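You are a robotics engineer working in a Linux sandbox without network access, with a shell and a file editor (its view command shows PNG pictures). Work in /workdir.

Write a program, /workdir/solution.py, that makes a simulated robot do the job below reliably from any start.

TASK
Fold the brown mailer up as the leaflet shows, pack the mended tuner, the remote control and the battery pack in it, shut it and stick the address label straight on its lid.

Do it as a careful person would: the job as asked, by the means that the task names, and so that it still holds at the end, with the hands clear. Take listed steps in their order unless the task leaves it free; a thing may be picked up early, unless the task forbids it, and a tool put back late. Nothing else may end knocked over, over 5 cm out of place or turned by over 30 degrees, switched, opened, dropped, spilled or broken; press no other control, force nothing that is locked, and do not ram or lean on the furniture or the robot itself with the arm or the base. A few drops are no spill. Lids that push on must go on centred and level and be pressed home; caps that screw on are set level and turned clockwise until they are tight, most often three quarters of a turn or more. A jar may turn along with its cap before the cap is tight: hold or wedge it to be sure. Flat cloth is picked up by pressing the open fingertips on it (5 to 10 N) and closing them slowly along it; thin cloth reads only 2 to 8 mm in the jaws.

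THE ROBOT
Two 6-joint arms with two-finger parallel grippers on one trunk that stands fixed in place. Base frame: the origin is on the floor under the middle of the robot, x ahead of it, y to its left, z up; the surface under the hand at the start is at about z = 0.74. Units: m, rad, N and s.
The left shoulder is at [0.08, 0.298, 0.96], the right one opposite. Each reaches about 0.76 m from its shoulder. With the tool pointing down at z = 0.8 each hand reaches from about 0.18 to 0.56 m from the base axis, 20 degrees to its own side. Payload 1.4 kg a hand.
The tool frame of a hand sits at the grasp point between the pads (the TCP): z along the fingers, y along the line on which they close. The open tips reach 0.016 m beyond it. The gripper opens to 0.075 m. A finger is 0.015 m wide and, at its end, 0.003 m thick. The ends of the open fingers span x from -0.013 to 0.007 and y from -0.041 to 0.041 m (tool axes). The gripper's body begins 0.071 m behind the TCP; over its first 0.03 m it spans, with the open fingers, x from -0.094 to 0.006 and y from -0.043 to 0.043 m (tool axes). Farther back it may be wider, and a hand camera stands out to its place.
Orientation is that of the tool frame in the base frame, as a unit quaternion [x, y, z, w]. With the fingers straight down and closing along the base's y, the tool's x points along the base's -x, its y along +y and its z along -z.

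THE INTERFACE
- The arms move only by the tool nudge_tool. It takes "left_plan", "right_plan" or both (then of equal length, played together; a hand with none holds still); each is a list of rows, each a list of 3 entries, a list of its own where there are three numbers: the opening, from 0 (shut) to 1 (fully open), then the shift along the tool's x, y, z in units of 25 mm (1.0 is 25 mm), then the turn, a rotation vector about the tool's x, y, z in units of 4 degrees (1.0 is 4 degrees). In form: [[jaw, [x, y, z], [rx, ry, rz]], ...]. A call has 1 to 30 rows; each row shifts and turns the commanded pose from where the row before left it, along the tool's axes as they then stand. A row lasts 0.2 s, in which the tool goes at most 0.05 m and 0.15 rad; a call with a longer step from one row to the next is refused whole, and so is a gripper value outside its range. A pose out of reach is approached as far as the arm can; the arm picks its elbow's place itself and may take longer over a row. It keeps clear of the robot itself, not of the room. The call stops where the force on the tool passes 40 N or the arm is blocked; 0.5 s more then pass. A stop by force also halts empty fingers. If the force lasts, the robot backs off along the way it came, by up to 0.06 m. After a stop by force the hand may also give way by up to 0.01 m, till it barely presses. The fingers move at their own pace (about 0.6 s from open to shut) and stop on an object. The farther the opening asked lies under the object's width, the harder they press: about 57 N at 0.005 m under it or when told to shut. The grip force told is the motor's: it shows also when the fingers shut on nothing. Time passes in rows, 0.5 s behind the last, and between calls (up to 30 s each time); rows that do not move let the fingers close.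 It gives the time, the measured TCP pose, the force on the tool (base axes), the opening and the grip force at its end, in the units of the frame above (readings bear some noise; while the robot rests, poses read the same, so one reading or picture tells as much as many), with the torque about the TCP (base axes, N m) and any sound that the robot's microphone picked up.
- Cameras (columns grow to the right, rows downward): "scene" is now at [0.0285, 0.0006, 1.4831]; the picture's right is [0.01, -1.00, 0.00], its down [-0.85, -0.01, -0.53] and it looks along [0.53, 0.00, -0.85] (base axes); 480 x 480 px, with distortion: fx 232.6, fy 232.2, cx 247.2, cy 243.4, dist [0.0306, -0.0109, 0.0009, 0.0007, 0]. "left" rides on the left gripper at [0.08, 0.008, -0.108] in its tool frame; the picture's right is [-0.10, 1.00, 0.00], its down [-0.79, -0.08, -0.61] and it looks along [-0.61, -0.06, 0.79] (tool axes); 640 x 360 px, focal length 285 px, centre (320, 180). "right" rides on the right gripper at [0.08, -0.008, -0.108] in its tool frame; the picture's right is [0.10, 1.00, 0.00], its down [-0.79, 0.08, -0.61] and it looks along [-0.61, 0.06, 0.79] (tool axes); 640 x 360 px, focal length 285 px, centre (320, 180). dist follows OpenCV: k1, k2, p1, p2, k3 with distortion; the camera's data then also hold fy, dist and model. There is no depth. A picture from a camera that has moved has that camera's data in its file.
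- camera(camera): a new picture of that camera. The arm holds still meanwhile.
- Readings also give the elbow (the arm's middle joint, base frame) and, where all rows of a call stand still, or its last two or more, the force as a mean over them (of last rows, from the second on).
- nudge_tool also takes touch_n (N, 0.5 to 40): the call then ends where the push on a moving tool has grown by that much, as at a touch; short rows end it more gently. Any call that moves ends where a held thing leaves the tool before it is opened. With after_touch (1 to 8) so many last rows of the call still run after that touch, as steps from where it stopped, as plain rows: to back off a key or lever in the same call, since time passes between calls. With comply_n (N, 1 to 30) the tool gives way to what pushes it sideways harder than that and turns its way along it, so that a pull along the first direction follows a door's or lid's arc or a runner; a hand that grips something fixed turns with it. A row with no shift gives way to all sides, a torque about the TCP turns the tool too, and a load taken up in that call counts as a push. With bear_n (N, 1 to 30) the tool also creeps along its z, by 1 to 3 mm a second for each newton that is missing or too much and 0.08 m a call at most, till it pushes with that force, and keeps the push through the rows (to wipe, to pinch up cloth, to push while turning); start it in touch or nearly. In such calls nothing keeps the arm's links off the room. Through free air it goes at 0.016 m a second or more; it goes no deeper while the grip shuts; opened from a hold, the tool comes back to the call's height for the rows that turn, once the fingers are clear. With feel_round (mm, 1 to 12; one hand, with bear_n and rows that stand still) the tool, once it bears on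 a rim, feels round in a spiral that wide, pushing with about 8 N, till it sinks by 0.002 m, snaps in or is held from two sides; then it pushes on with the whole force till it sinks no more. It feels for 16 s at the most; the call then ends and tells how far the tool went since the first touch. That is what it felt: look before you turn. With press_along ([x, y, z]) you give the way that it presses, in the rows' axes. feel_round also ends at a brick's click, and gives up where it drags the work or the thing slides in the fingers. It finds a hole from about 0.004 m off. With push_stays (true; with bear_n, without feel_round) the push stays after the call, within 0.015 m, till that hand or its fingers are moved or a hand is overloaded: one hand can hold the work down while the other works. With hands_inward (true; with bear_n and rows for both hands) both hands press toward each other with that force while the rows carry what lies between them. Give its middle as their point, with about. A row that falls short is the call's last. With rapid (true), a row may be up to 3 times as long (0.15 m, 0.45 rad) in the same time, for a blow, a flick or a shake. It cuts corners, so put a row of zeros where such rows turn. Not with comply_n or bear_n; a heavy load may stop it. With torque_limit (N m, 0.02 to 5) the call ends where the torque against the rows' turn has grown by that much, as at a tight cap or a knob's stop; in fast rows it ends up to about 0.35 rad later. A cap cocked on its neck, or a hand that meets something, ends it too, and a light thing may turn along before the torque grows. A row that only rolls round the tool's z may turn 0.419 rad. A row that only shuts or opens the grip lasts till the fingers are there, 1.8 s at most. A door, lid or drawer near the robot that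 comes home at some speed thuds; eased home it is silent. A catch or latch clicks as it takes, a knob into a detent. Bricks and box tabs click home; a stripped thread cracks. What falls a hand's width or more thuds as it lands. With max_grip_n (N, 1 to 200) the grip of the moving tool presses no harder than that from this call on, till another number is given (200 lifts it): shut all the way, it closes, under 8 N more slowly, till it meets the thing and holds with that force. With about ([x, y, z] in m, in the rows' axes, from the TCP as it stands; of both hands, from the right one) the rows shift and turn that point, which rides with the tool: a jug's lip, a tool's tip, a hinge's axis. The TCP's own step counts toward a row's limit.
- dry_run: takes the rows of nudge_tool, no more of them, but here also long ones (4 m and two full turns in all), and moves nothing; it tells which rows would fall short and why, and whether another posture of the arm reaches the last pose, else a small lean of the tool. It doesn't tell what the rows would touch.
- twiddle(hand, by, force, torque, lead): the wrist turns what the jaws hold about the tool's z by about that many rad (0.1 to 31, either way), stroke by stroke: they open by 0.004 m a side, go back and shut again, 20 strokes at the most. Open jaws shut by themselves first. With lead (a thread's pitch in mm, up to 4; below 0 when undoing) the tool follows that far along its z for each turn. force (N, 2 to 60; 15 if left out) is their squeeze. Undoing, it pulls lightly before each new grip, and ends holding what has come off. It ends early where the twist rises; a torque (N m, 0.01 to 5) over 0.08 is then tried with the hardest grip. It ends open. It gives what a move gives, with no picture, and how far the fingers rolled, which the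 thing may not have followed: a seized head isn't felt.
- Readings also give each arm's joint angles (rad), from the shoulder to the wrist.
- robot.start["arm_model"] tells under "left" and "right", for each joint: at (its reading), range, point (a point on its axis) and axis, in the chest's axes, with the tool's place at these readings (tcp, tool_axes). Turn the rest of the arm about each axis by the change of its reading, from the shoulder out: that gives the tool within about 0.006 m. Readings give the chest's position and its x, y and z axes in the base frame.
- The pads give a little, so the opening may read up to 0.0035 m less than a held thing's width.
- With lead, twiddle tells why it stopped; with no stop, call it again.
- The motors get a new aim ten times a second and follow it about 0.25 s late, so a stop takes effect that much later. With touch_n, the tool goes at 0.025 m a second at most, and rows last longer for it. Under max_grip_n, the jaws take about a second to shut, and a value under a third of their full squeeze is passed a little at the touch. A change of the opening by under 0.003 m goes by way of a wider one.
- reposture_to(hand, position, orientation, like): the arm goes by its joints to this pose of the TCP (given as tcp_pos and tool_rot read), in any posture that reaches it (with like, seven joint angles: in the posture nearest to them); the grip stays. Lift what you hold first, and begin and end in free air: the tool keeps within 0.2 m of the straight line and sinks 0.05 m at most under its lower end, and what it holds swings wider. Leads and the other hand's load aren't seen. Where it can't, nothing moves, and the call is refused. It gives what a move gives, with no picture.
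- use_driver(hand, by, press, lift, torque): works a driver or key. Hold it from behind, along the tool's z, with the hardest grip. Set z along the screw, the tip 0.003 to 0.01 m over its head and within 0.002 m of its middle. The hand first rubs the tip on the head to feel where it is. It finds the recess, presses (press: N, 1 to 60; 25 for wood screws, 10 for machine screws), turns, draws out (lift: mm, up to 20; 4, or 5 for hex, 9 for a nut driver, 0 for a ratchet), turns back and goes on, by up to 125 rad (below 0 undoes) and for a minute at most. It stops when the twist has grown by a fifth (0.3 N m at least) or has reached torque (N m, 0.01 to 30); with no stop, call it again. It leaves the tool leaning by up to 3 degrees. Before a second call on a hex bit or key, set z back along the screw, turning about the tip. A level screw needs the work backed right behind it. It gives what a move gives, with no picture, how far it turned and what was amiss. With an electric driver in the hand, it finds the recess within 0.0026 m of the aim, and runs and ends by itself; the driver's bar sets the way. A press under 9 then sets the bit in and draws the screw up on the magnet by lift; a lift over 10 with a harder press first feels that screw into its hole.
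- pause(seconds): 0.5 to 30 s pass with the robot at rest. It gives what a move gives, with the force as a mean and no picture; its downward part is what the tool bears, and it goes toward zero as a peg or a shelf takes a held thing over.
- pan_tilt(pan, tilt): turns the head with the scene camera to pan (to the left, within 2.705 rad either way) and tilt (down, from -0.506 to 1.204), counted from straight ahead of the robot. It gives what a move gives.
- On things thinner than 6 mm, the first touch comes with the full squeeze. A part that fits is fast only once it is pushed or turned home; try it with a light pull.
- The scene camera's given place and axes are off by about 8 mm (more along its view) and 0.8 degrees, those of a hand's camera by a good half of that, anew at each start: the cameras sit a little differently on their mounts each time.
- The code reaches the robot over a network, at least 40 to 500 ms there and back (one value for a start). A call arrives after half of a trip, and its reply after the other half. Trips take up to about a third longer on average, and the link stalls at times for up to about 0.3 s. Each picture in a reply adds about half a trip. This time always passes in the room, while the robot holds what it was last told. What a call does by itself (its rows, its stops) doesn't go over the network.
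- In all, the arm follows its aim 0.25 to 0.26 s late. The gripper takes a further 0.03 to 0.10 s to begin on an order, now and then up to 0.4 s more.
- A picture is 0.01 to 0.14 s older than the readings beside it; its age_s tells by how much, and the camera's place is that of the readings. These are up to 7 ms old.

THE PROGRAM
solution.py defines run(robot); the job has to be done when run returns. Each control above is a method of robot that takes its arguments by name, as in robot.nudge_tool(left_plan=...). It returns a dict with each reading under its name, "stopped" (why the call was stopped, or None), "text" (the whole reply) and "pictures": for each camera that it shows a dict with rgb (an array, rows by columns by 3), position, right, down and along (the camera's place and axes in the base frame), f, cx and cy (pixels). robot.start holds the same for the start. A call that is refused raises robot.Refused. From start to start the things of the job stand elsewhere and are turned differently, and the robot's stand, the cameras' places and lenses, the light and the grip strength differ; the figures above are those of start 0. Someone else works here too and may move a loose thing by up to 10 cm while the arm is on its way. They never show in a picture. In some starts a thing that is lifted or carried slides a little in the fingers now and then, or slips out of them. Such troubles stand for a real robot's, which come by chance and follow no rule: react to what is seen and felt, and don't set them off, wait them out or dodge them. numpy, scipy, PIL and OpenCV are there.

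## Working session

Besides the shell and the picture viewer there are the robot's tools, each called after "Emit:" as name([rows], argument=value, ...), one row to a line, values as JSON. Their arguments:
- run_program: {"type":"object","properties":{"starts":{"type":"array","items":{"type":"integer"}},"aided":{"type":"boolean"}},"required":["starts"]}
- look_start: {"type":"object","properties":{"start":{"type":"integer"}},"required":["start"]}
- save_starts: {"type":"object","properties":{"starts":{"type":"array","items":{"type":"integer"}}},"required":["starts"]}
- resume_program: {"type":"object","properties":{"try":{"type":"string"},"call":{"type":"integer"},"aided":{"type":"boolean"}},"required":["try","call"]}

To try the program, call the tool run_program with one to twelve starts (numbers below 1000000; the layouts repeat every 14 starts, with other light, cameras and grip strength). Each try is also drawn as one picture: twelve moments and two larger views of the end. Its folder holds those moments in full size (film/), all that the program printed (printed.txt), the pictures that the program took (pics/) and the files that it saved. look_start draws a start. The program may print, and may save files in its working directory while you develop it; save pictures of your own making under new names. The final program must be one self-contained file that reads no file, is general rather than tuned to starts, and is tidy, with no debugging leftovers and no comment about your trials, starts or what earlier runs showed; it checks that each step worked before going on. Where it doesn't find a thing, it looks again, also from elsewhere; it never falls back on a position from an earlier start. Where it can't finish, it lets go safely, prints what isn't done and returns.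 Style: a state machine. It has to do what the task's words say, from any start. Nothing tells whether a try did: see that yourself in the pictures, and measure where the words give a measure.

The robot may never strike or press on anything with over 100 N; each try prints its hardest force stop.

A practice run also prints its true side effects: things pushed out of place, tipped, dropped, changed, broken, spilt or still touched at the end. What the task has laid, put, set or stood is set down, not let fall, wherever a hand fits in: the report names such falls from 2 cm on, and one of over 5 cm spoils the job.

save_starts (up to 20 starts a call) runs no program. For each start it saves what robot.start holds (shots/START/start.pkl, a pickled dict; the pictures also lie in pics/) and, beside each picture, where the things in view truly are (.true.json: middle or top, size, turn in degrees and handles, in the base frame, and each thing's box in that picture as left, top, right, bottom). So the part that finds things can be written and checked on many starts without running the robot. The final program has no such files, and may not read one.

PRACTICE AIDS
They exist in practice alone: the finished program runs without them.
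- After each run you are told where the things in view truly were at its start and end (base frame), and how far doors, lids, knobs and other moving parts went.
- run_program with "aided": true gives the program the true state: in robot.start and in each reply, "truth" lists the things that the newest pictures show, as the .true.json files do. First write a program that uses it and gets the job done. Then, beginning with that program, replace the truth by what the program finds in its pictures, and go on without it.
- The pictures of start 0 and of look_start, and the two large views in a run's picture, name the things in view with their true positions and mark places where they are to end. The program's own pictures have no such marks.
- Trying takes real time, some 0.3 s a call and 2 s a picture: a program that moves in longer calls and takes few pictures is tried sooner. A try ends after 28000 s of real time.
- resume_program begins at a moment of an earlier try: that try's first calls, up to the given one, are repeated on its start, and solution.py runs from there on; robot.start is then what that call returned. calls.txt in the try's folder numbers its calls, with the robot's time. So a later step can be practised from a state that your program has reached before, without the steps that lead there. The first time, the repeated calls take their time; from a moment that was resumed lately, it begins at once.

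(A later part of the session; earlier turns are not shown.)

```bash
cd /workdir; cat src/g_walls.py src/h_sides.py
```

```text
# ---------------------------------------------------------------- the back and front walls

ONE_CARD = (0.0014, 0.0045)  # what the jaws read on one layer of card
SET_WALL = 54  # a wall that rests steeper than this has been bent far over
WALL_SWING = ((15, 32, -22), (30, 28, -15), (50, 22, -5), (70, 10, 14), (86, 0, 30))  # back wall, wing and slant of the fingers


def holds(arm, widths):
    return widths[0] < arm.width < widths[1]


class Walls(Bench):
    wall_is_set = False

    def side_is_up(self, arm):
        return self.folds["outer", arm.side] > 20

    def by_wing(self, arm, back, lid, wing, slant, jaw=0.0, push=(0, 0, 0), out=0.0, u=0.192):
        """A pinch on the hand's own wing of the lid, the fingers slanting toward the wall."""
        s, out = arm.side, out - 0.014
        pose = self.on(("wing", s), {"back": back, "lid": lid, ("wing", s): wing},
                       (u + out * sind(slant), s * (0.135 + out * cosd(slant)), CARD / 2), ori(-s * (90 + slant), 90, -s * 90), jaw)
        return pose.but(push=self.box.R @ vec(*push))

    def at_wing_edge(self, tilt, deg, along=0.0, down=0.0, beyond=0.0, above=0.0):
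        """The left hand's outer finger against the edge of its wing, bent by deg, pushing along the card."""
        ray, normal = vec(0, cosd(deg), sind(deg)), vec(0, -sind(deg), cosd(deg))
        push = crease_moment(deg, 0.114) / 0.065 * normal * (along > 0) - along * ray - down * Z
        return {self.left: self.at(vec(0.208, 0.092, 0.002 + above) + (0.065 + beyond) * ray, rot(X, -tilt) @ ori(0, 18), JAW_MAX, push, 1)}

    def on_flat_lid(self):
        return self.at((0.195, -0.025, 0.005), ori(45, 33))

    def square_blank(self):
        self.drag(self.flat_place, 0.05, 0.11, 0.004)
        return "bend_wing"

    def bend_wing(self):
        """The right hand holds the lid down. The left one lifts the wing's edge by friction, till a fingertip fits under it."""
        left, right = self.both
        edge = self.at_wing_edge
        self.move({right: self.on_flat_lid().but(0.05 * Z), **edge(10, 0, beyond=0.01, above=0.06)}, speed=0.2)
        self.locate(LEFT_WING)
        self.hold_down(right, self.on_flat_lid(), 14)
        for force in (8, 9, 7, 8, 10, 6) * 2:
            if self.folds[LEFT_WING] > 4:
                break
            self.move(edge(10, 0, beyond=0.008, above=0.025), edge(10, 0, beyond=0.006, above=0.01))
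            self.move(edge(10, 0, beyond=0.006), speed=0.02)
            self.move(*[edge(10, 0, along, down) for along, down in ((1, 0), (1, 7), (2, 0), (2, 7), (force - 1, 5), (force, 2))], speed=0.04)
            self.move(edge(10, 15, force), edge(8, 34, force))
            slipped = (left.goal.p - left.now.p) @ self.box.R[:, 1] > 0.015
            self.move(edge(10, 16, 3.0), edge(10, 16, beyond=0.012))
            if slipped:
                self.locate(LEFT_WING)
            else:
                self.folds[LEFT_WING] = 6
        require(self.folds[LEFT_WING] > 4, "the wing's edge could not be lifted from the table")
        if self.folds[LEFT_WING] < 17:
            self.move(edge(22, 0, beyond=0.005, above=0.012))
            self.move(edge(22, 0, beyond=0.002), speed=0.02)
            self.move(edge(22, 0, 2, beyond=-0.002), edge(22, 12, 4, beyond=-0.003, above=-0.008), speed=0.04, rest=0)
            self.move(edge(20, 35, 3, above=-0.012), edge(15, 62, 1, above=-0.02), speed=0.07)
            self.move(edge(15, 30, beyond=0.015))
            self.folds[LEFT_WING] = 27
        return "take_wing"

    def take_wing(self):
        left, right = self.both
        self.move({left: self.by_wing(left, 0, 0, 35, -25, 0.04, out=0.05)}, speed=0.2)
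        self.locate(LEFT_WING)
        require(self.folds[LEFT_WING] > 15, "the wing does not stay bent")
        bent = max(35, self.folds[LEFT_WING])
        self.move({left: self.by_wing(left, 0, 0, bent, -25, 0.04, out=0.045).but(-0.015 * Z)})
        self.move({left: self.by_wing(left, 0, 0, bent, -25, 0.03, out=0.02).but(-0.003 * Z)},
                  {left: self.by_wing(left, 0, 0, bent, -25, 0.012).but(0.002 * Z)}, speed=0.05)
        self.move({left: self.by_wing(left, 0, 0, 35, -25)}, speed=0.03, rest=6, max_grip_n=25)
        require(holds(left, ONE_CARD), "the wing is not between the fingers")
        self.folds[LEFT_WING] = 33
        self.let_up(right)
        return "raise_back_wall"

    def retake_wing(self):
        """A hand takes its wing where the half-raised back wall holds it in the air."""
        self.wall_is_set = self.folds["back"] > SET_WALL
        arm = self.right if self.wall_is_set and self.box.yaw < self.fold_place.yaw else self.left

        def round_wing(jaw, out=0.0):
            back, lid = self.folds["back"], self.folds["lid"]
            slant = np.interp(back + lid, *np.transpose(WALL_SWING)[::2])
            return {arm: self.by_wing(arm, back, lid, max(self.folds["wing", arm.side], 44 - 0.8 * (back + lid), -5), slant, jaw, out=out)}

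        if not self.wall_is_set:
            self.drag(Frame(self.flat_place.o + 0.02 * X, 0), 0.0, 0.11, 0.004)
        self.move({arm: self.at((0.02, arm.side * 0.24, 0.17), ori(-arm.side * 70, 45), 0.06)}, round_wing(0.06, 0.06), speed=0.15)
        self.locate("back", "lid")
        self.move(round_wing(0.06, 0.05), round_wing(0.05 if self.wall_is_set else 0.03), speed=0.06)
        self.grip([arm], 0.0, 60 if self.wall_is_set else 25, rest=6)
        require(holds(arm, ONE_CARD), "the wing is not between the fingers")
        if not self.wall_is_set:
            return "raise_back_wall"
        if arm is self.right:
            return "raise_front_wall"
        self.slide([arm], self.fold_place)
        return "set_back_wall"

    def raise_back_wall(self):
        """The left hand swings lid and wall up by the wing while the right one holds the floor."""
        left, right = self.both

        def on_floor():
            return self.at((-0.015, 0.04, 0.005), ori(55, 32))

        self.move({right: on_floor().but(0.03 * Z)}, speed=0.2)
        self.hold_down(right, on_floor(), 14)
        self.move(*[{left: self.by_wing(left, back, min(10, back / 3), wing, slant, push=1.8 * vec(-sind(back), 0, cosd(back)))}
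                    for back, wing, slant in WALL_SWING if back > self.folds["back"]], speed=0.06, max_grip_n=12)
        self.move({left: self.by_wing(left, 84, 3, 0, 30, push=(-1.5, 0, -4))}, max_grip_n=60, rest=3)
        require(holds(left, ONE_CARD), "the wing slipped from the fingers")
        self.folds.update({"back": 82, "lid": 5, LEFT_WING: 2})
        self.let_up(right)
        return "set_back_wall"

    def set_back_wall(self):
        """Held by both wings the wall is bent far over, to stay up, and the lid a little back, out of the sides' way."""
        left, right = self.both

        def wings(back, lid, push=(0, 0, 0)):
            return {left: self.by_wing(left, back, lid, min(lid, 0), 30, push=push), right: self.by_wing(right, back, lid, 0, max(24, 0.29 * (back + lid)), push=push)}

        def open_at(out):
            return {right: self.by_wing(right, self.folds["back"], self.folds["lid"], 0, 28, 0.06, out=out)}

        self.move({right: self.at((-0.03, -0.1, 0.1), ori(55, 35, 30), 0.06)}, open_at(0.06), speed=0.15)
        self.locate("back")
        self.move(open_at(0.05), open_at(0), speed=0.08)
        self.grip([right], 0.0, 60, rest=5)
        require(all(holds(arm, ONE_CARD) for arm in self.both), "a wing is not between the fingers")
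        self.move(wings(80, 0))
        if not self.wall_is_set:
            self.box = Frame([0.405, *self.fold_place.o[1:]], self.fold_place.yaw)
            self.move(wings(80, 0), speed=0.06)
            self.folds["back"] = 72
            self.locate("back")
            self.move(wings(85, 3, (-1.5, 0, -5)), wings(100, 8, (-2, 0, -5)), wings(118, 6, (-1.5, 0, -3.5)), wings(136, 7, (-1, 0, -2.8)), speed=0.06, rest=4)
            self.move(wings(130, -26, (-1, 0, -4)), speed=0.05, rest=3)
            self.move(wings(110, -10, (-1, 0, -2)), wings(88, -6), speed=0.06)
        self.box = self.fold_place
        self.move(wings(88, -6, (0.4, 0, 0)), speed=0.06)
        self.move({left: self.by_wing(left, 86, -7, 0, 30, 0.06)}, rest=4, max_grip_n=200)
        self.move({left: self.by_wing(left, 88, -7, 0, 25, 0.06, out=0.052)}, {left: self.at((-0.03, 0.17, 0.15), ori(-75, 40), JAW_MAX)}, speed=0.15)
        self.folds.update({"back": 84, "lid": -7, LEFT_WING: -3})
        return "raise_front_wall"

    def raise_front_wall(self):
        """The right hand lifts its side of the mailer by the wing, so that the left one can take the front wall and turn it up."""
        left, right = self.both

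        def lifted(deg, down=0.0):
            pivot, turn = self.box.out((0, 0.16, 0)), rot(self.box.R[:, 0], -deg)
            return {right: Pose(pivot + turn @ (level.p - pivot), turn @ level.R, 0.0, -down * Z)}

        def under(u, z, tilt, jaw=JAW_MAX):
            return {left: self.at((u, 0.03, z), rot(Y, -tilt) @ ori(-90, 38), jaw, finger=-1)}

        def wall_at(deg, jaw=0.0, down=0.0, radius=0.044):
            v, pitch = (0.07, 15) if self.side_is_up(left) else (0.04, 38)
            return {left: self.at((-0.064 - radius * cosd(deg), v, 0.002 + radius * sind(deg)), rot(Y, deg - 90) @ ori(-90, pitch), jaw, -down * Z)}

        self.box = self.wall_place
        level = self.by_wing(right, 80, -2, 0, 23)
        for _ in range(3):
            self.move(lifted(6), lifted(0), speed=0.06)
            self.move(under(-0.16, 0.11, 15), speed=0.2)
            self.locate("front", "back")
            if self.folds["front"] > 28:
                self.move(wall_at(max(40, self.folds["front"]), 0.05, radius=0.09), {**lifted(0, 3), **wall_at(48, 0.03)}, speed=0.06)
            else:
                self.move(lifted(22), speed=0.06)
                self.move(under(-0.165, 0.055, 18), under(-0.158, 0.022, 26), speed=0.08)
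                self.move(under(-0.135, 0.013, 38), under(-0.116, 0.011, 45, 0.065), under(-0.109, 0.016, 46, 0.032), speed=0.05)
                self.move({**lifted(10), **under(-0.102, 0.028, 46, 0.014)}, {**lifted(0, 3), **wall_at(46)}, speed=0.04, max_grip_n=40)
            self.move(wall_at(48), rest=4, max_grip_n=40)
            if holds(left, (ONE_CARD[0], 0.01)):
                break
            self.move({**lifted(0), **under(-0.17, 0.05, 30, 0.04)})
        require(holds(left, (ONE_CARD[0], 0.01)), "the front wall is not between the fingers")
        self.move(wall_at(60, down=2), wall_at(75, down=3), wall_at(92, down=4), speed=0.06, max_grip_n=200)
        require(holds(left, (ONE_CARD[0], 0.01)), "the front wall slipped from the fingers")
        self.move({right: self.by_wing(right, 78, -3, 0, 23, 0.07)}, rest=3)
        self.move({right: self.by_wing(right, 80, -3, 10, 23, 0.07, out=0.055)}, {right: self.at((0.01, -0.19, 0.13), ori(70, 48, 20), 0.06)}, speed=0.15)
        self.folds.update({"front": 86, "back": 71})
        self.locate("front", "back")
        require(self.folds["back"] > SET_WALL, "the back wall does not stay up")
        self.slide_home(left, self.fold_place)
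        self.bear_on(left, 8)
        return "hold_right_ears"


# ---------------------------------------------------------------- the ears and the side walls

THREE_CARDS = (0.007, 0.0115)
SLOT = 0.0095  # an opening in which two ears can slide
EAR_PUSH = {  # where an ear is pushed, and the fingers' lean and pitch by the ear's angle
    "front": (-0.104, {-10: (46, 24), 60: (56, 22), 120: (62, 12), 165: (66, 3)}),
    "back": (0.095, {-10: (46, 15), 30: (56, 15), 90: (63, 20), 135: (67, 26), 165: (67, 31)})}


def sideways(s, lean, pitch):
    """Fingers pitched forward and leaned so that they point in from the side s."""
    return rot(X, -s * lean) @ ori(0, pitch)


def rolled(s, outer, over):
    """The folds of a side whose top and inner wall together have come over by an angle."""
    return {("outer", s): outer, ("top", s): min(over, 95), ("inner", s): max(over - 95, 0)}


class Sides(Walls):
    @property
    def rolling_hand(self):
        """The hand whose side is the next to be finished, if any."""
        return next((arm for arm in self.both if ("outer", arm.side) not in self.fast), None)

    def beside(self, arm, u, v, z, lean, pitch, jaw=0.0, push=(0, 0, 0)):
        return {arm: self.at((u, arm.side * v, z), sideways(arm.side, lean, pitch), jaw, push)}

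    def astride(self, arm, jaw=0.0, down=0.0, lean=0.0, up=0.0, u=-0.038, pitch=38):
        """The fingers deep on both sides of the hand's own side of the mailer, the palm's edge on its top."""
        s, R = arm.side, ori(0, pitch)
        tip = vec(u, -s * 0.003, 0.069) + R @ vec(-0.006, 0, 0.077 - up)
        return {arm: self.at(s * 0.103 * Y + rot(X, -s * lean) @ tip, rot(X, -s * 1.15 * lean) @ R, jaw, -down * Z)}

    def by_wall(self, arm, jaw=0.0, down=0.0, lean=0.0, up=0.0):
        """A pinch on the middle of the hand's own finished side wall."""
        s = arm.side
        return {arm: self.at(vec(0.01, s * 0.104, up) + rot(X, -s * lean) @ vec(0, -s * 0.0045, 0.028), rot(X, -s * 1.1 * lean) @ ori(0, 38), jaw, -down * Z)}

    def on_ear(self, arm, wall, deg, load=1.0, radius=0.041):
        s, (u, leans) = arm.side, EAR_PUSH[wall]
        turn, shift = placement((wall + " ear", s), {wall: self.folds[wall], (wall + " ear", s): deg})
        R = sideways(s, *[np.interp(deg, list(leans), column) for column in zip(*leans.values())])
        return {arm: self.at(turn @ vec(u, s * (0.1005 + radius), -0.005) + shift, R, 0.0, load * crease_moment(deg, 0.067) / radius * turn[:, 2])}

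    def fold_ear(self, arm, wall, to=174):
        """An ear is folded in; it springs back by about half."""
        ear, rest = (wall + " ear", arm.side), 0.53 * (to - 8)
        for _ in range(2):
            now = self.folds[ear]
            if now > rest - 10:
                return
            self.move(self.beside(arm, 0.0, 0.18, 0.07, 50, 15), self.on_ear(arm, wall, now - 15, 0, 0.08), self.on_ear(arm, wall, now - 30, 0, 0.075), speed=0.15)
            self.locate("back")
            self.move(self.on_ear(arm, wall, now - 30, 0))
            self.move(*[self.on_ear(arm, wall, deg) for deg in np.linspace(now, to, 9)], speed=0.07)
            self.move(*[self.on_ear(arm, wall, deg, load) for deg, load in zip(np.linspace(to, rest - 35, 6), (0.8, 0.6, 0.3, 0, 0, 0))])
            self.folds[ear] = rest
            self.locate(ear)
        require(self.folds[ear] > rest - 18, "an ear does not stay folded")

    def hold_right_ears(self):
        """The right hand folds its ears in and takes both between its fingers, which holds the two walls up."""
        left, right = self.both
        self.fold_ear(right, "front")
        self.fold_ear(right, "back", 130)
        self.move(self.beside(right, -0.005, 0.17, 0.08, 45, 25), self.beside(right, -0.01, 0.13, 0.105, 10, 35, 0.07), self.beside(right, -0.01, 0.112, 0.105, 0, 38, 0.07))
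        self.locate("back")
        self.move(self.beside(right, 0.03, 0.11, 0.036, 0, 50, 0.07), speed=0.08)
        self.move(self.beside(right, 0.032, 0.1, 0.032, 0, 50, SLOT), rest=3, speed=0.012)
        self.move(self.astride(right, SLOT, pitch=52), self.astride(right, SLOT, 6, pitch=54), speed=0.025)
        self.move({left: left.goal.but(jaw=0.04)}, rest=4, max_grip_n=200)
        self.move({left: left.goal.but(self.box.R @ vec(0, 0.03, 0.06))})
        return "square_back_wall"

    def square_back_wall(self):
        """The left hand pulls the wall upright by the lid's wing, the right one clamps its ears, and the lid is bent back out of the sides' way."""
        left, right = self.both

        def round_wing(back, jaw, out=0.0, wing=20):
            return {left: self.by_wing(left, back, self.folds["lid"], wing, 18, jaw, out=out)}

        self.move({left: self.at((-0.02, 0.17, 0.14), ori(-70, 45), 0.06)}, round_wing(self.folds["back"], 0.06, 0.055), speed=0.15)
        self.locate("front", "back")
        require(self.folds["front"] > 78, "the front wall fell back")
        self.move(round_wing(self.folds["back"], 0.06, 0.045), round_wing(self.folds["back"], 0.06, wing=12), speed=0.08)
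        self.move(round_wing(84, 0.006, wing=0), {**round_wing(92, 0.006, wing=0), **self.astride(right, SLOT, 8)}, speed=0.04, rest=2)
        self.folds["back"] = 89
        self.locate("back")
        if self.folds["back"] < 86.5:
            self.move({left: left.goal.but(-min(0.012, 0.12 * cosd(self.folds["back"])) * self.box.R[:, 0])}, speed=0.04)
        self.grip([right], 0.0)
        require(holds(right, ONE_CARD), "the ears are not between the fingers")
        self.move({**self.astride(right, down=9), **round_wing(89, 0.06, 0.012)}, rest=3)
        self.move({left: left.goal.but(0.055 * self.box.R[:, 0])}, speed=0.06)
        self.move(round_wing(89, 0.06, 0.012), round_wing(89, 0.06, 0.055),
                  {left: self.at((0.0, 0.19, 0.15 if self.side_is_up(left) else 0.11), ori(-70, 50, -30))}, speed=0.15)
        self.locate("front", "back")
        require(min(self.folds["front"], self.folds["back"]) > 80, "the ears do not hold the walls up")
        self.slide_home(right, self.side_place)
        self.move(self.astride(right, down=9), speed=0.04)
        return "raise_side"

    def raise_side(self):
        """With the ears in, the holding hand tips the mailer so that the other one gets under the side, and raises it."""
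        arm = self.rolling_hand
        s = arm.side

        def hold(lean):
            return self.astride(self.right, down=9, lean=lean) if arm is self.left else self.by_wall(self.left, down=4 if lean else 12, lean=lean)

        def on_outer(deg, lean, radius, load=1.0):
            turn, shift = placement(("outer", s), {("outer", s): deg})
            return {arm: self.at(turn @ vec(-0.01, s * (0.103 + radius), -0.004) + shift, sideways(s, lean, 22), 0.0, load * 0.14 / radius * turn[:, 2])}

        if self.side_is_up(arm):
            self.move(self.beside(arm, 0.02, 0.26, 0.15, 35, 20), self.beside(arm, 0.0, 0.24, 0.06, 60, 22), on_outer(28, 65, 0.075, 0))
            self.move(on_outer(55, 70, 0.06, 0), speed=0.06)
            self.folds["outer", s] = 54
            return "roll_side"
        self.fold_ear(arm, "front")
        self.fold_ear(arm, "back")
        self.move(self.beside(arm, 0.0, 0.18, 0.085, 45, 20))
        for lean in (14, 17):
            self.move(self.beside(arm, 0.03, 0.268, 0.1, 28, 20))
            self.locate()
            self.move(hold(lean), speed=0.05)
            self.move(self.beside(arm, 0.03, 0.268, 0.05, 28, 20), self.beside(arm, 0.02, 0.225, 0.048, 40, 22), speed=0.06)
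            self.move({**hold(10), **self.beside(arm, 0.0, 0.185, 0.042, 58, 22)}, {**hold(0), **on_outer(42, 68, 0.065)}, speed=0.05)
            self.folds["outer", s] = 38
            self.locate(("outer", s))
            if self.side_is_up(arm):
                break
            self.move(self.beside(arm, 0.03, 0.268, 0.06, 40, 20))
        require(self.side_is_up(arm), "the finger did not get under the side")
        self.move(on_outer(58, 68, 0.06), on_outer(75, 70, 0.056), on_outer(88, 70, 0.056), speed=0.05)
        require(np.linalg.norm(arm.now.p - arm.goal.p) < 0.03, "the side does not come up")
        self.move(on_outer(55, 70, 0.06, 0), speed=0.06)
        self.folds["outer", s] = 54
        return "roll_side"

    def roll_side(self):
        """One finger leads the inner wall over and down; the other one backs the outer wall, and the two close on them."""
        arm, self.clicks = self.rolling_hand, 0
        s = arm.side

        def lead(outer, over, radius, lean, force):
            turn, shift = placement(("inner", s), rolled(s, outer, over))
            return {arm: self.at(turn @ vec(-0.016, s * (0.1833 + radius), -0.002) + shift, sideways(s, lean, 24), 0.06, force * turn[:, 2], -s)}

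        def span(over, below, radius):
            inside = folded(("inner", s), rolled(s, 90, over), (-0.01, s * (0.1833 + radius), -CARD / 2))
            outside = folded(("outer", s), rolled(s, 90, over), (-0.01, s * (0.1766 - below), 0))
            gap = outside - inside
            lean = np.degrees(np.arctan2(-gap[2], s * gap[1]))
            return {arm: self.at((inside + outside) / 2, sideways(s, lean, 22), np.linalg.norm(gap), -2 * Z)}

        self.move(lead(52, 0, 0.035, 72, 0), speed=0.06, rest=2)
        self.locate(("outer", s))
        self.move(lead(70, 0, 0.036, 72, 1), lead(90, 0, 0.036, 72, 2), lead(90, 35, 0.038, 68, 3), lead(90, 70, 0.042, 45, 3), speed=0.05)
        self.folds.update({("outer", s): 90, ("top", s): 60, ("inner", s): max(12, self.folds["inner", s])})
        self.locate(("top", s))
        self.move(span(95, 0.022, 0.045), span(120, 0.026, 0.048), speed=0.04, max_grip_n=40)
        self.move(span(150, 0.035, 0.048), span(180, 0.045, 0.045), speed=0.04)
        self.grip([arm], 0.0, 40)
        require(holds(arm, THREE_CARDS), "the inner wall did not come down against the ears")
        self.folds.update({("top", s): 90, ("inner", s): 90})
        return "latch_side"

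    def retake_side(self):
        self.take_wall(self.rolling_hand)
        return "latch_side"

    def latch_side(self):
        """The palm presses the rolled side down till its tabs click into the floor, at last with the other hand off, so that the walls can settle."""
        arm = self.rolling_hand

        def clicks_under(force):
            self.move(self.astride(arm, 0.013, force, u=-0.028), speed=0.04)
            self.grip([arm], 0.0, 40)
            self.grip([arm], 0.013, rest=4)
            return self.clicks >= 2

        self.grip([arm], 0.011)
        self.locate()
        self.move(self.astride(arm, 0.011, up=0.02, u=-0.028), speed=0.05)
        self.move(self.astride(arm, 0.011, u=-0.028), self.astride(arm, 0.011, 6, u=-0.028), speed=0.025)
        latched = any(clicks_under(force) for force in (11, 14))
        self.leave_wall(self.other(arm))
        require(latched or any(clicks_under(force) for force in (14, 17, 20, 22, 22)), "the side's tabs did not click home")
        self.move(self.astride(arm, 0.013, u=-0.028, up=0.004), speed=0.05)
        self.leave_wall(arm)
        return "finish_side"

    def finish_side(self):
        arm = self.rolling_hand
        self.fast |= {"front": 85} | {(name, arm.side): 90 for name in ("front ear", "back ear", "outer", "top", "inner")}
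        return "change_sides" if arm is self.left else "turn_tray"

    def change_sides(self):
        """The left hand holds the mailer by its finished side."""
        left = self.left
        self.take_wall(left)
        self.move(self.by_wall(left, up=0.002))
        self.slide([left], self.second_place)
        self.move(self.by_wall(left, down=12))
        self.locate(("front ear", -1), ("back ear", -1))
        return "raise_side"

    def take_wall(self, arm):
        def above(share):
            return {arm: self.by_wall(arm, 0.045)[arm].but(share * self.box.R @ vec(-0.02, 0, 0.075))}

        self.move(above(1), speed=0.18)
        self.locate()
        self.move(above(0.8), self.by_wall(arm, 0.03), speed=0.08)
        self.grip([arm], 0.0)
        require(holds(arm, THREE_CARDS), "the side wall is not between the fingers")

    def leave_wall(self, arm):
        self.let_go([arm], 0.04)
        self.move({arm: arm.goal.but(self.box.R @ vec(-0.025, 0, 0.085))}, speed=0.08)
```

```bash
cd /workdir; cat src/i_goods.py
```

```text
# ---------------------------------------------------------------- making room and packing

BERTHS = {TUNER: (0.029, 0.023, -15), BATTERY: (0.029, -0.057, -15), REMOTE: (-0.031, 0.0, 9)}  # u, v and the hand's lean
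PITCHES = sorted(range(-30, 46, 5), key=lambda pitch: abs(pitch - 19))
BLANK_ZONES = (((-0.15, -0.175), (0.34, 0.175)), ((-0.078, -0.267), (0.078, 0.267)))
FOLDING_ZONE = ((-0.12, -0.3), (0.19, 0.275))
TRAY_ZONE = ((-0.12, -0.3), (0.14, 0.2))
HANDY_PLACE = Frame([0.48, 0.33, TABLE], 0)  # for the left hand
PACKING_SPACE = ((-0.058, -0.088), (0.07, 0.088))  # what the lid's flaps leave free


def in_zone(frame, zone, points):
    local = frame.into(points)[..., :2]
    return ((local > zone[0]) & (local < zone[1])).all(-1)


def footprint(thing, frame, ends=0.0, sides=0.0):
    """Points all over a thing's base, with margins."""
    return frame.out(np.mgrid[-1:1:7j, -1:1:5j, 0:1].reshape(3, -1).T * [thing.length / 2 + ends, thing.width / 2 + sides, 0])


def gripped_width(thing, turn):
    return thing.length if turn % 180 else thing.width


def round_thing(thing, frame, turn, pitch):
    """The open fingers on both sides of a thing."""
    return Pose(frame.o + (0.004 + 0.006 * abs(sind(pitch))) * Z, ori(frame.yaw + turn, pitch), min(JAW_MAX, gripped_width(thing, turn) + 0.026))


def before(pose):
    """The pose from which the hand's camera sees what the fingers are about to take."""
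    return pose.but(pose.R @ vec(0.01, 0, -0.07) + 0.015 * Z, JAW_MAX)


def at_berth(thing, box, pitch):
    u, v, lean = BERTHS[thing]
    z = CARD + 0.004 + 0.006 * sind(pitch) + thing.width / 2 * abs(sind(lean))
    return Pose(box.out([u, v, z]), box.R @ rot(Y, lean) @ ori(-90, pitch))


class Goods(Sides):
    def __init__(self, robot):
        super().__init__(robot)
        self.goods = dict.fromkeys(BERTHS)  # where each one lies that is not yet packed
        self.carried, self.trail = None, []  # what the left hand has taken, and the poses by which it has come since

    def map_table(self, view):
        """Keeps the places on the table's level where there is no room: all but wood, card and the goods."""
        points = grid_round(Frame([0.5, 0, TABLE], 0), 0.65, 0.005)
        taken = view.warp(points, colour_layers(view)["solid"]) >= 0
        for thing, frame in self.goods.items():
            taken &= outside_by(frame, thing, points) > 0.02
        self.taken = points[ndimage.binary_opening(taken, iterations=2)]

    def choose_places(self):
        """The mailer is folded as far to the right as the things there allow."""
        x, y, _ = self.taken.T
        side = np.clip(y[(x > 0.3) & (x < 0.52) & (y < self.box.o[1])].max(initial=-1) + 0.285, -0.05, 0.12)
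        depth = x[(x > 0.5) & (np.abs(y - side) < 0.1)].min(initial=1) - 0.345
        self.flat_place = Frame([min(np.clip(self.box.o[0], 0.33, 0.36), max(depth, 0.3)), side, TABLE], 0)
        self.fold_place = Frame([0.44, side, TABLE], 55 * side)
        self.wall_place, self.side_place = Frame([0.44, side, TABLE], -13), Frame([0.44, side, TABLE], -4)
        self.second_place = Frame([0.435, min(side + 0.08, 0.17), TABLE], 0)
        self.closing_place = Frame([0.425, max(side - 0.05, 0), TABLE], 60 * max(side - 0.05, 0))
        packing, labelling = vec(0.42, max(side - 0.07, -0.05), TABLE), vec(0.45, max(side - 0.12, -0.06), TABLE)
        self.packing_place = Frame(packing, self.left.bearing(packing) + 83)
        self.labelling_place = Frame(labelling, self.right.bearing(labelling) - 10)

    def seek(self, thing, arm, level, view=None):
        """A thing's frame as the head sees it or, failing that, as a hand sees it from several places."""
        frame, match = find_thing(view or self.look(), thing, Frame([0.5, arm.side * 0.2, level], 0), 0.42)
        for x, y in (frame.o[:2], (0.33, 0), (0.62, 0), (0.45, arm.side * 0.5)):
            if match > thing.sure:
                break
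            clear = arm.side * self.box.o[1] + 0.33 - 0.4 * max(0, x - 0.44)
            spot = vec(np.clip(x, 0.25, 0.75), arm.side * np.clip(arm.side * y, clear, 0.5), level)
            self.move({arm: self.viewpoint(arm, spot, 0, -15, 0, 0.3)}, speed=0.18)
            frame, match = find_thing(self.look(arm), thing, Frame(spot, 0), 0.25)
        require(match > thing.sure, f"the {thing.name} is not to be seen")
        return frame

    # -- planning

    def grasps(self, thing, frame, turns=(0, 180), pitches=PITCHES):
        """The turns and pitches with which the left hand reaches a thing."""
        for pitch in pitches:
            for turn in turns:
                pose = round_thing(thing, frame, turn, pitch)
                facing = abs(wrap(frame.yaw + turn - self.left.bearing(frame.o))) < 100
                if facing and gripped_width(thing, turn) < 0.06 and self.left.reaches(pose) and self.left.reaches(pose.but(0.05 * Z)):
                    yield turn, pitch

    def packing_pitches(self, thing, box):
        """For each pitch with which a thing may be taken, the one with which it is laid into the mailer."""
        poses = {pitch: at_berth(thing, box, pitch) for pitch in PITCHES if 10 <= pitch <= 35}
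        possible = [pitch for pitch, pose in poses.items() if self.left.reaches(pose) and self.left.reaches(pose.but(0.09 * Z))]
        nearest = {pitch: min(possible, key=lambda other: abs(other - pitch), default=25) for pitch in PITCHES}
        return {pitch: other for pitch, other in nearest.items() if thing.length * abs(sind(other - pitch)) < 0.012}

    def free_spots(self, thing, zones):
        """Frames on the table where a thing can wait and be taken again, the handiest first."""
        room = KDTree(np.vstack([self.taken] + [footprint(other, frame) for other, frame in self.goods.items() if other is not thing]))
        spots = []
        for point in grid_round(HANDY_PLACE, 0.22, 0.01).reshape(-1, 3):
            if room.query(point)[0] < 0.025 or any(in_zone(*zone, point) for zone in zones):
                continue
            for turn in (0, -20, 20, -45, 45):
                frame = Frame(point, self.left.bearing(point) + turn)
                gap = room.query(footprint(thing, frame, 0.0, 0.01))[0].min()
                if gap > 0.01 and not any(in_zone(*zone, footprint(thing, frame, 0.002, 0.002)).any() for zone in zones):
                    spots.append((abs(point[0] - 0.5) + 0.002 * abs(turn) - 6 * min(gap, 0.03), frame))
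        return [frame for _, frame in sorted(spots, key=lambda spot: spot[0])]

    def plan_parking(self, thing, grasps, zones):
        """One of the grasps of a thing, a spot outside some zones where it can be taken for packing, and the pose that sets it down there; or None."""
        pitches = list(self.packing_pitches(thing, self.packing_place))
        spots = self.free_spots(thing, zones)
        for handy in (True, False):
            for spot in spots[:40] + spots[40::1 + len(spots) // 80]:
                grasp = next((grasp for turn, pitch in grasps for grasp in self.grasps(thing, spot, (turn, turn + 180), [pitch])), None)
                if grasp and (not handy or any(self.grasps(thing, spot, pitches=pitches))):
                    return next(one for one in grasps if one[1] == grasp[1] and (one[0] - grasp[0]) % 180 == 0), spot, round_thing(thing, spot, *grasp)
        return None

    # -- handling

    def pick_up(self, thing, turn, pitch):
        """Takes a thing if it still lies where it was seen; tells whether it did."""
        left, expected = self.left, self.goods[thing]
        self.move({left: before(round_thing(thing, expected, turn, pitch))}, speed=0.18)
        frame, match = find_thing(self.look(left), thing, expected, 0.12)
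        if match > thing.sure and np.linalg.norm(frame.o - expected.o) < 0.025 and abs(frame.yaw - expected.yaw) < 15:
            pose, width = round_thing(thing, frame, turn, pitch), gripped_width(thing, turn)
            self.move({left: pose.but(0.035 * Z)}, {left: pose.but(0.02 * Z)}, speed=0.08)
            self.move({left: pose}, speed=0.025)
            self.grip([left], 0.0)
            if holds(left, (width - 0.007, width + 0.005)):
                self.carried, self.trail = thing, [pose]
                self.carry(pose.but(0.06 * Z), speed=0.1)
                return True
            self.grip([left], pose.jaw)
            self.let_up(left, 0.06)
        self.seek_again(thing)
        return False

    def seek_again(self, thing):
        self.move({self.left: self.parked(self.left)}, speed=0.2)
        self.goods[thing] = self.seek(thing, self.left, TABLE)

    def carry(self, *poses, speed=0.15):
        self.move(*[{self.left: pose.but(jaw=0.0)} for pose in poses], speed=speed)
        self.trail += poses
        require(self.left.width > 0.01, f"the {self.carried.name} slipped from the fingers")

    def set_down(self, pose, above):
        left = self.left
        self.carry(above)
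        self.carry(pose.toward(above, 0.15), speed=0.08)
        self.move({left: pose.but(jaw=0.0)}, speed=0.025)
        self.grip([left], left.width + 0.007)
        self.carried = None
        self.move({left: above.but(jaw=left.goal.jaw)}, speed=0.1)

    def take_back(self):
        """The left hand goes back the way it came, and lays down what it may still hold."""
        first, above, *rest = self.trail
        try:
            self.carry(*rest[::-1], above, speed=0.1)
            self.set_down(first, above)
        finally:
            self.carried = None

    def shove(self, pose, by, height=0.06):
        """The shut fingers press on a thing and drag it along."""
        left = self.left
        self.move({left: pose.but(height * Z)}, speed=0.18)
        self.hold_down(left, pose, 3)
        self.move({left: pose.but(by, push=unit(by) - 3 * Z)}, speed=0.05)
        self.let_up(left, height)

    def draw_near(self, thing):
        """A thing that lies where the hand cannot take it is dragged by its near end."""
        left, frame = self.left, self.goods[thing]
        by = 0.12 * unit(HANDY_PLACE.o - frame.o)
        end = max(footprint(thing, frame, -0.015, -thing.width / 2), key=by.dot) + thing.height * Z
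        pose = next(filter(left.reaches, [Pose(end, ori(left.bearing(end) - 10, pitch, 90)) for pitch in (*PITCHES, 50, 55, 60)]), None)
        require(pose, f"the {thing.name} is out of reach")
        self.shove(pose, by)
        self.seek_again(thing)

    def move_aside(self, thing, zones):
        """Tries to lay a thing down outside some zones; tells whether there was a way to try."""
        grasps = list(self.grasps(thing, self.goods[thing], (0, 180, 90, 270)))
        plan = grasps and self.plan_parking(thing, grasps, zones)
        if plan:
            grasp, spot, pose = plan
            if self.pick_up(thing, *grasp):
                self.set_down(pose, pose.but(0.06 * Z))
                self.goods[thing] = spot
        return bool(plan)

    def make_room(self):
        """Goods that lie where the blank is slid or the hands work low are moved aside."""
        zones = [(self.box.toward(self.flat_place, share), zone) for share in np.linspace(0, 1, 5) for zone in BLANK_ZONES]
        zones.append((Frame(self.fold_place.o, 0), FOLDING_ZONE))
        for thing in (REMOTE, TUNER, BATTERY):
            if any(in_zone(*zone, footprint(thing, self.goods[thing])).any() for zone in zones) and self.move_aside(thing, zones):
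                return "make_room"
        return "square_blank"

    def carry_tray(self, goal):
        """The right hand slides the open mailer to a frame by its side wall."""
        right = self.right
        for _ in range(3):
            if self.lies_at(goal, 0.015, 5):
                return
            self.take_wall(right)
            self.move(self.by_wall(right, up=0.002))
            self.slide([right], goal)
            self.catch_up([right])
            self.leave_wall(right)
            self.locate(within=0.2)
        require(self.lies_at(goal, 0.025, 8), "the mailer could not be slid into place")

    def leave_tray(self):
        self.move({self.right: self.at((-0.04, -0.22, 0.13), ori(0, 38), 0.04)}, {self.right: self.parked(self.right)}, speed=0.2)

    def turn_tray(self):
        """The mailer is turned so that the left hand reaches in beside the upright lid."""
        self.move({self.left: self.at((-0.04, 0.22, 0.13), ori(0, 38), 0.04)}, {self.left: self.parked(self.left)}, speed=0.2)
        self.carry_tray(self.packing_place)
        self.leave_tray()
        return "pack"

    def way_in(self):
        """Poses by which the left hand gets round the lid's wing."""
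        return [self.at((0.1, 0.31, 0.1), ori(-60, 5), JAW_MAX), self.at((-0.01, 0.25, 0.125), ori(-80, 5), JAW_MAX)]

    def pack(self):
        left = self.left
        self.move({left: self.parked(left)}, speed=0.2)
        thing = next(iter(self.goods), None)
        if thing is None:
            return "bend_lid_wings"
        self.goods[thing] = self.seek(thing, left, TABLE)
        pitches = self.packing_pitches(thing, self.box)
        grasp = next(self.grasps(thing, self.goods[thing], pitches=list(pitches)), None)
        if grasp is None:
            if not self.move_aside(thing, [(self.box, TRAY_ZONE)]):
                self.draw_near(thing)
        elif self.pick_up(thing, *grasp):
            self.carry(*self.way_in())
            self.locate()
            berth = at_berth(thing, self.box, pitches[grasp[1]])
            self.set_down(berth, berth.but(self.box.R @ vec(-0.5 * BERTHS[thing][0], 0, 0.105)))
            self.goods[thing] = Frame(berth.p, self.box.yaw - 90)
            return "check_inside"
        return "pack"

    def find_inside(self, thing):
        """A thing's frame on the mailer's floor as the left hand sees it, or None."""
        left = self.left
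        self.move({left: self.viewpoint(left, self.box.out((-0.01, -0.06, 0)), -7, -15, 0, 0.3)})
        view = self.look(left)
        frame, match = find_thing(view, thing, Frame(self.box.out(CARD * Z), self.box.yaw - 90), 0.08)
        shown = view.warp(footprint(thing, frame, -0.005, -0.005)[None] + thing.height * Z, colour_layers(view)[thing.colour]).mean()
        return frame if match > thing.sure - 0.5 and shown > 0.1 else None

    def reach_in(self):
        """What has slipped from the fingers may lie in the mailer."""
        self.move(*[{self.left: pose} for pose in self.way_in()], speed=0.2)
        return "check_inside"

    def check_inside(self):
        """A thing that lies in the mailer is packed, once it has been dragged out of the flaps' way."""
        thing = next(iter(self.goods))
        frame = self.find_inside(thing)
        if frame or in_zone(self.box, PACKING_SPACE, self.goods[thing].o):
            del self.goods[thing]
        for _ in range(2):
            if not frame or in_zone(self.box, PACKING_SPACE, footprint(thing, frame)).all():
                break
            outline, top = [self.box.into(footprint(thing, frame, inset, inset))[:, :2] for inset in (0, -0.013)]
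            ways = np.clip(outline, *PACKING_SPACE) - outline
            worst = np.linalg.norm(ways, axis=1).argmax()
            u, v = np.clip(top[worst], (-0.045, -0.065), (0.04, 0.07))
            self.shove(self.at((u, v, CARD + thing.height), rot(Y, -350 * u) @ ori(-90, 20 - 150 * v)),
                       self.box.R @ vec(*ways[worst] + 0.008 * unit(ways[worst]), 0), 0.09)
            frame = self.find_inside(thing)
        self.move(*[{self.left: pose} for pose in self.way_in()[::-1]], speed=0.2)
        return "pack"
```

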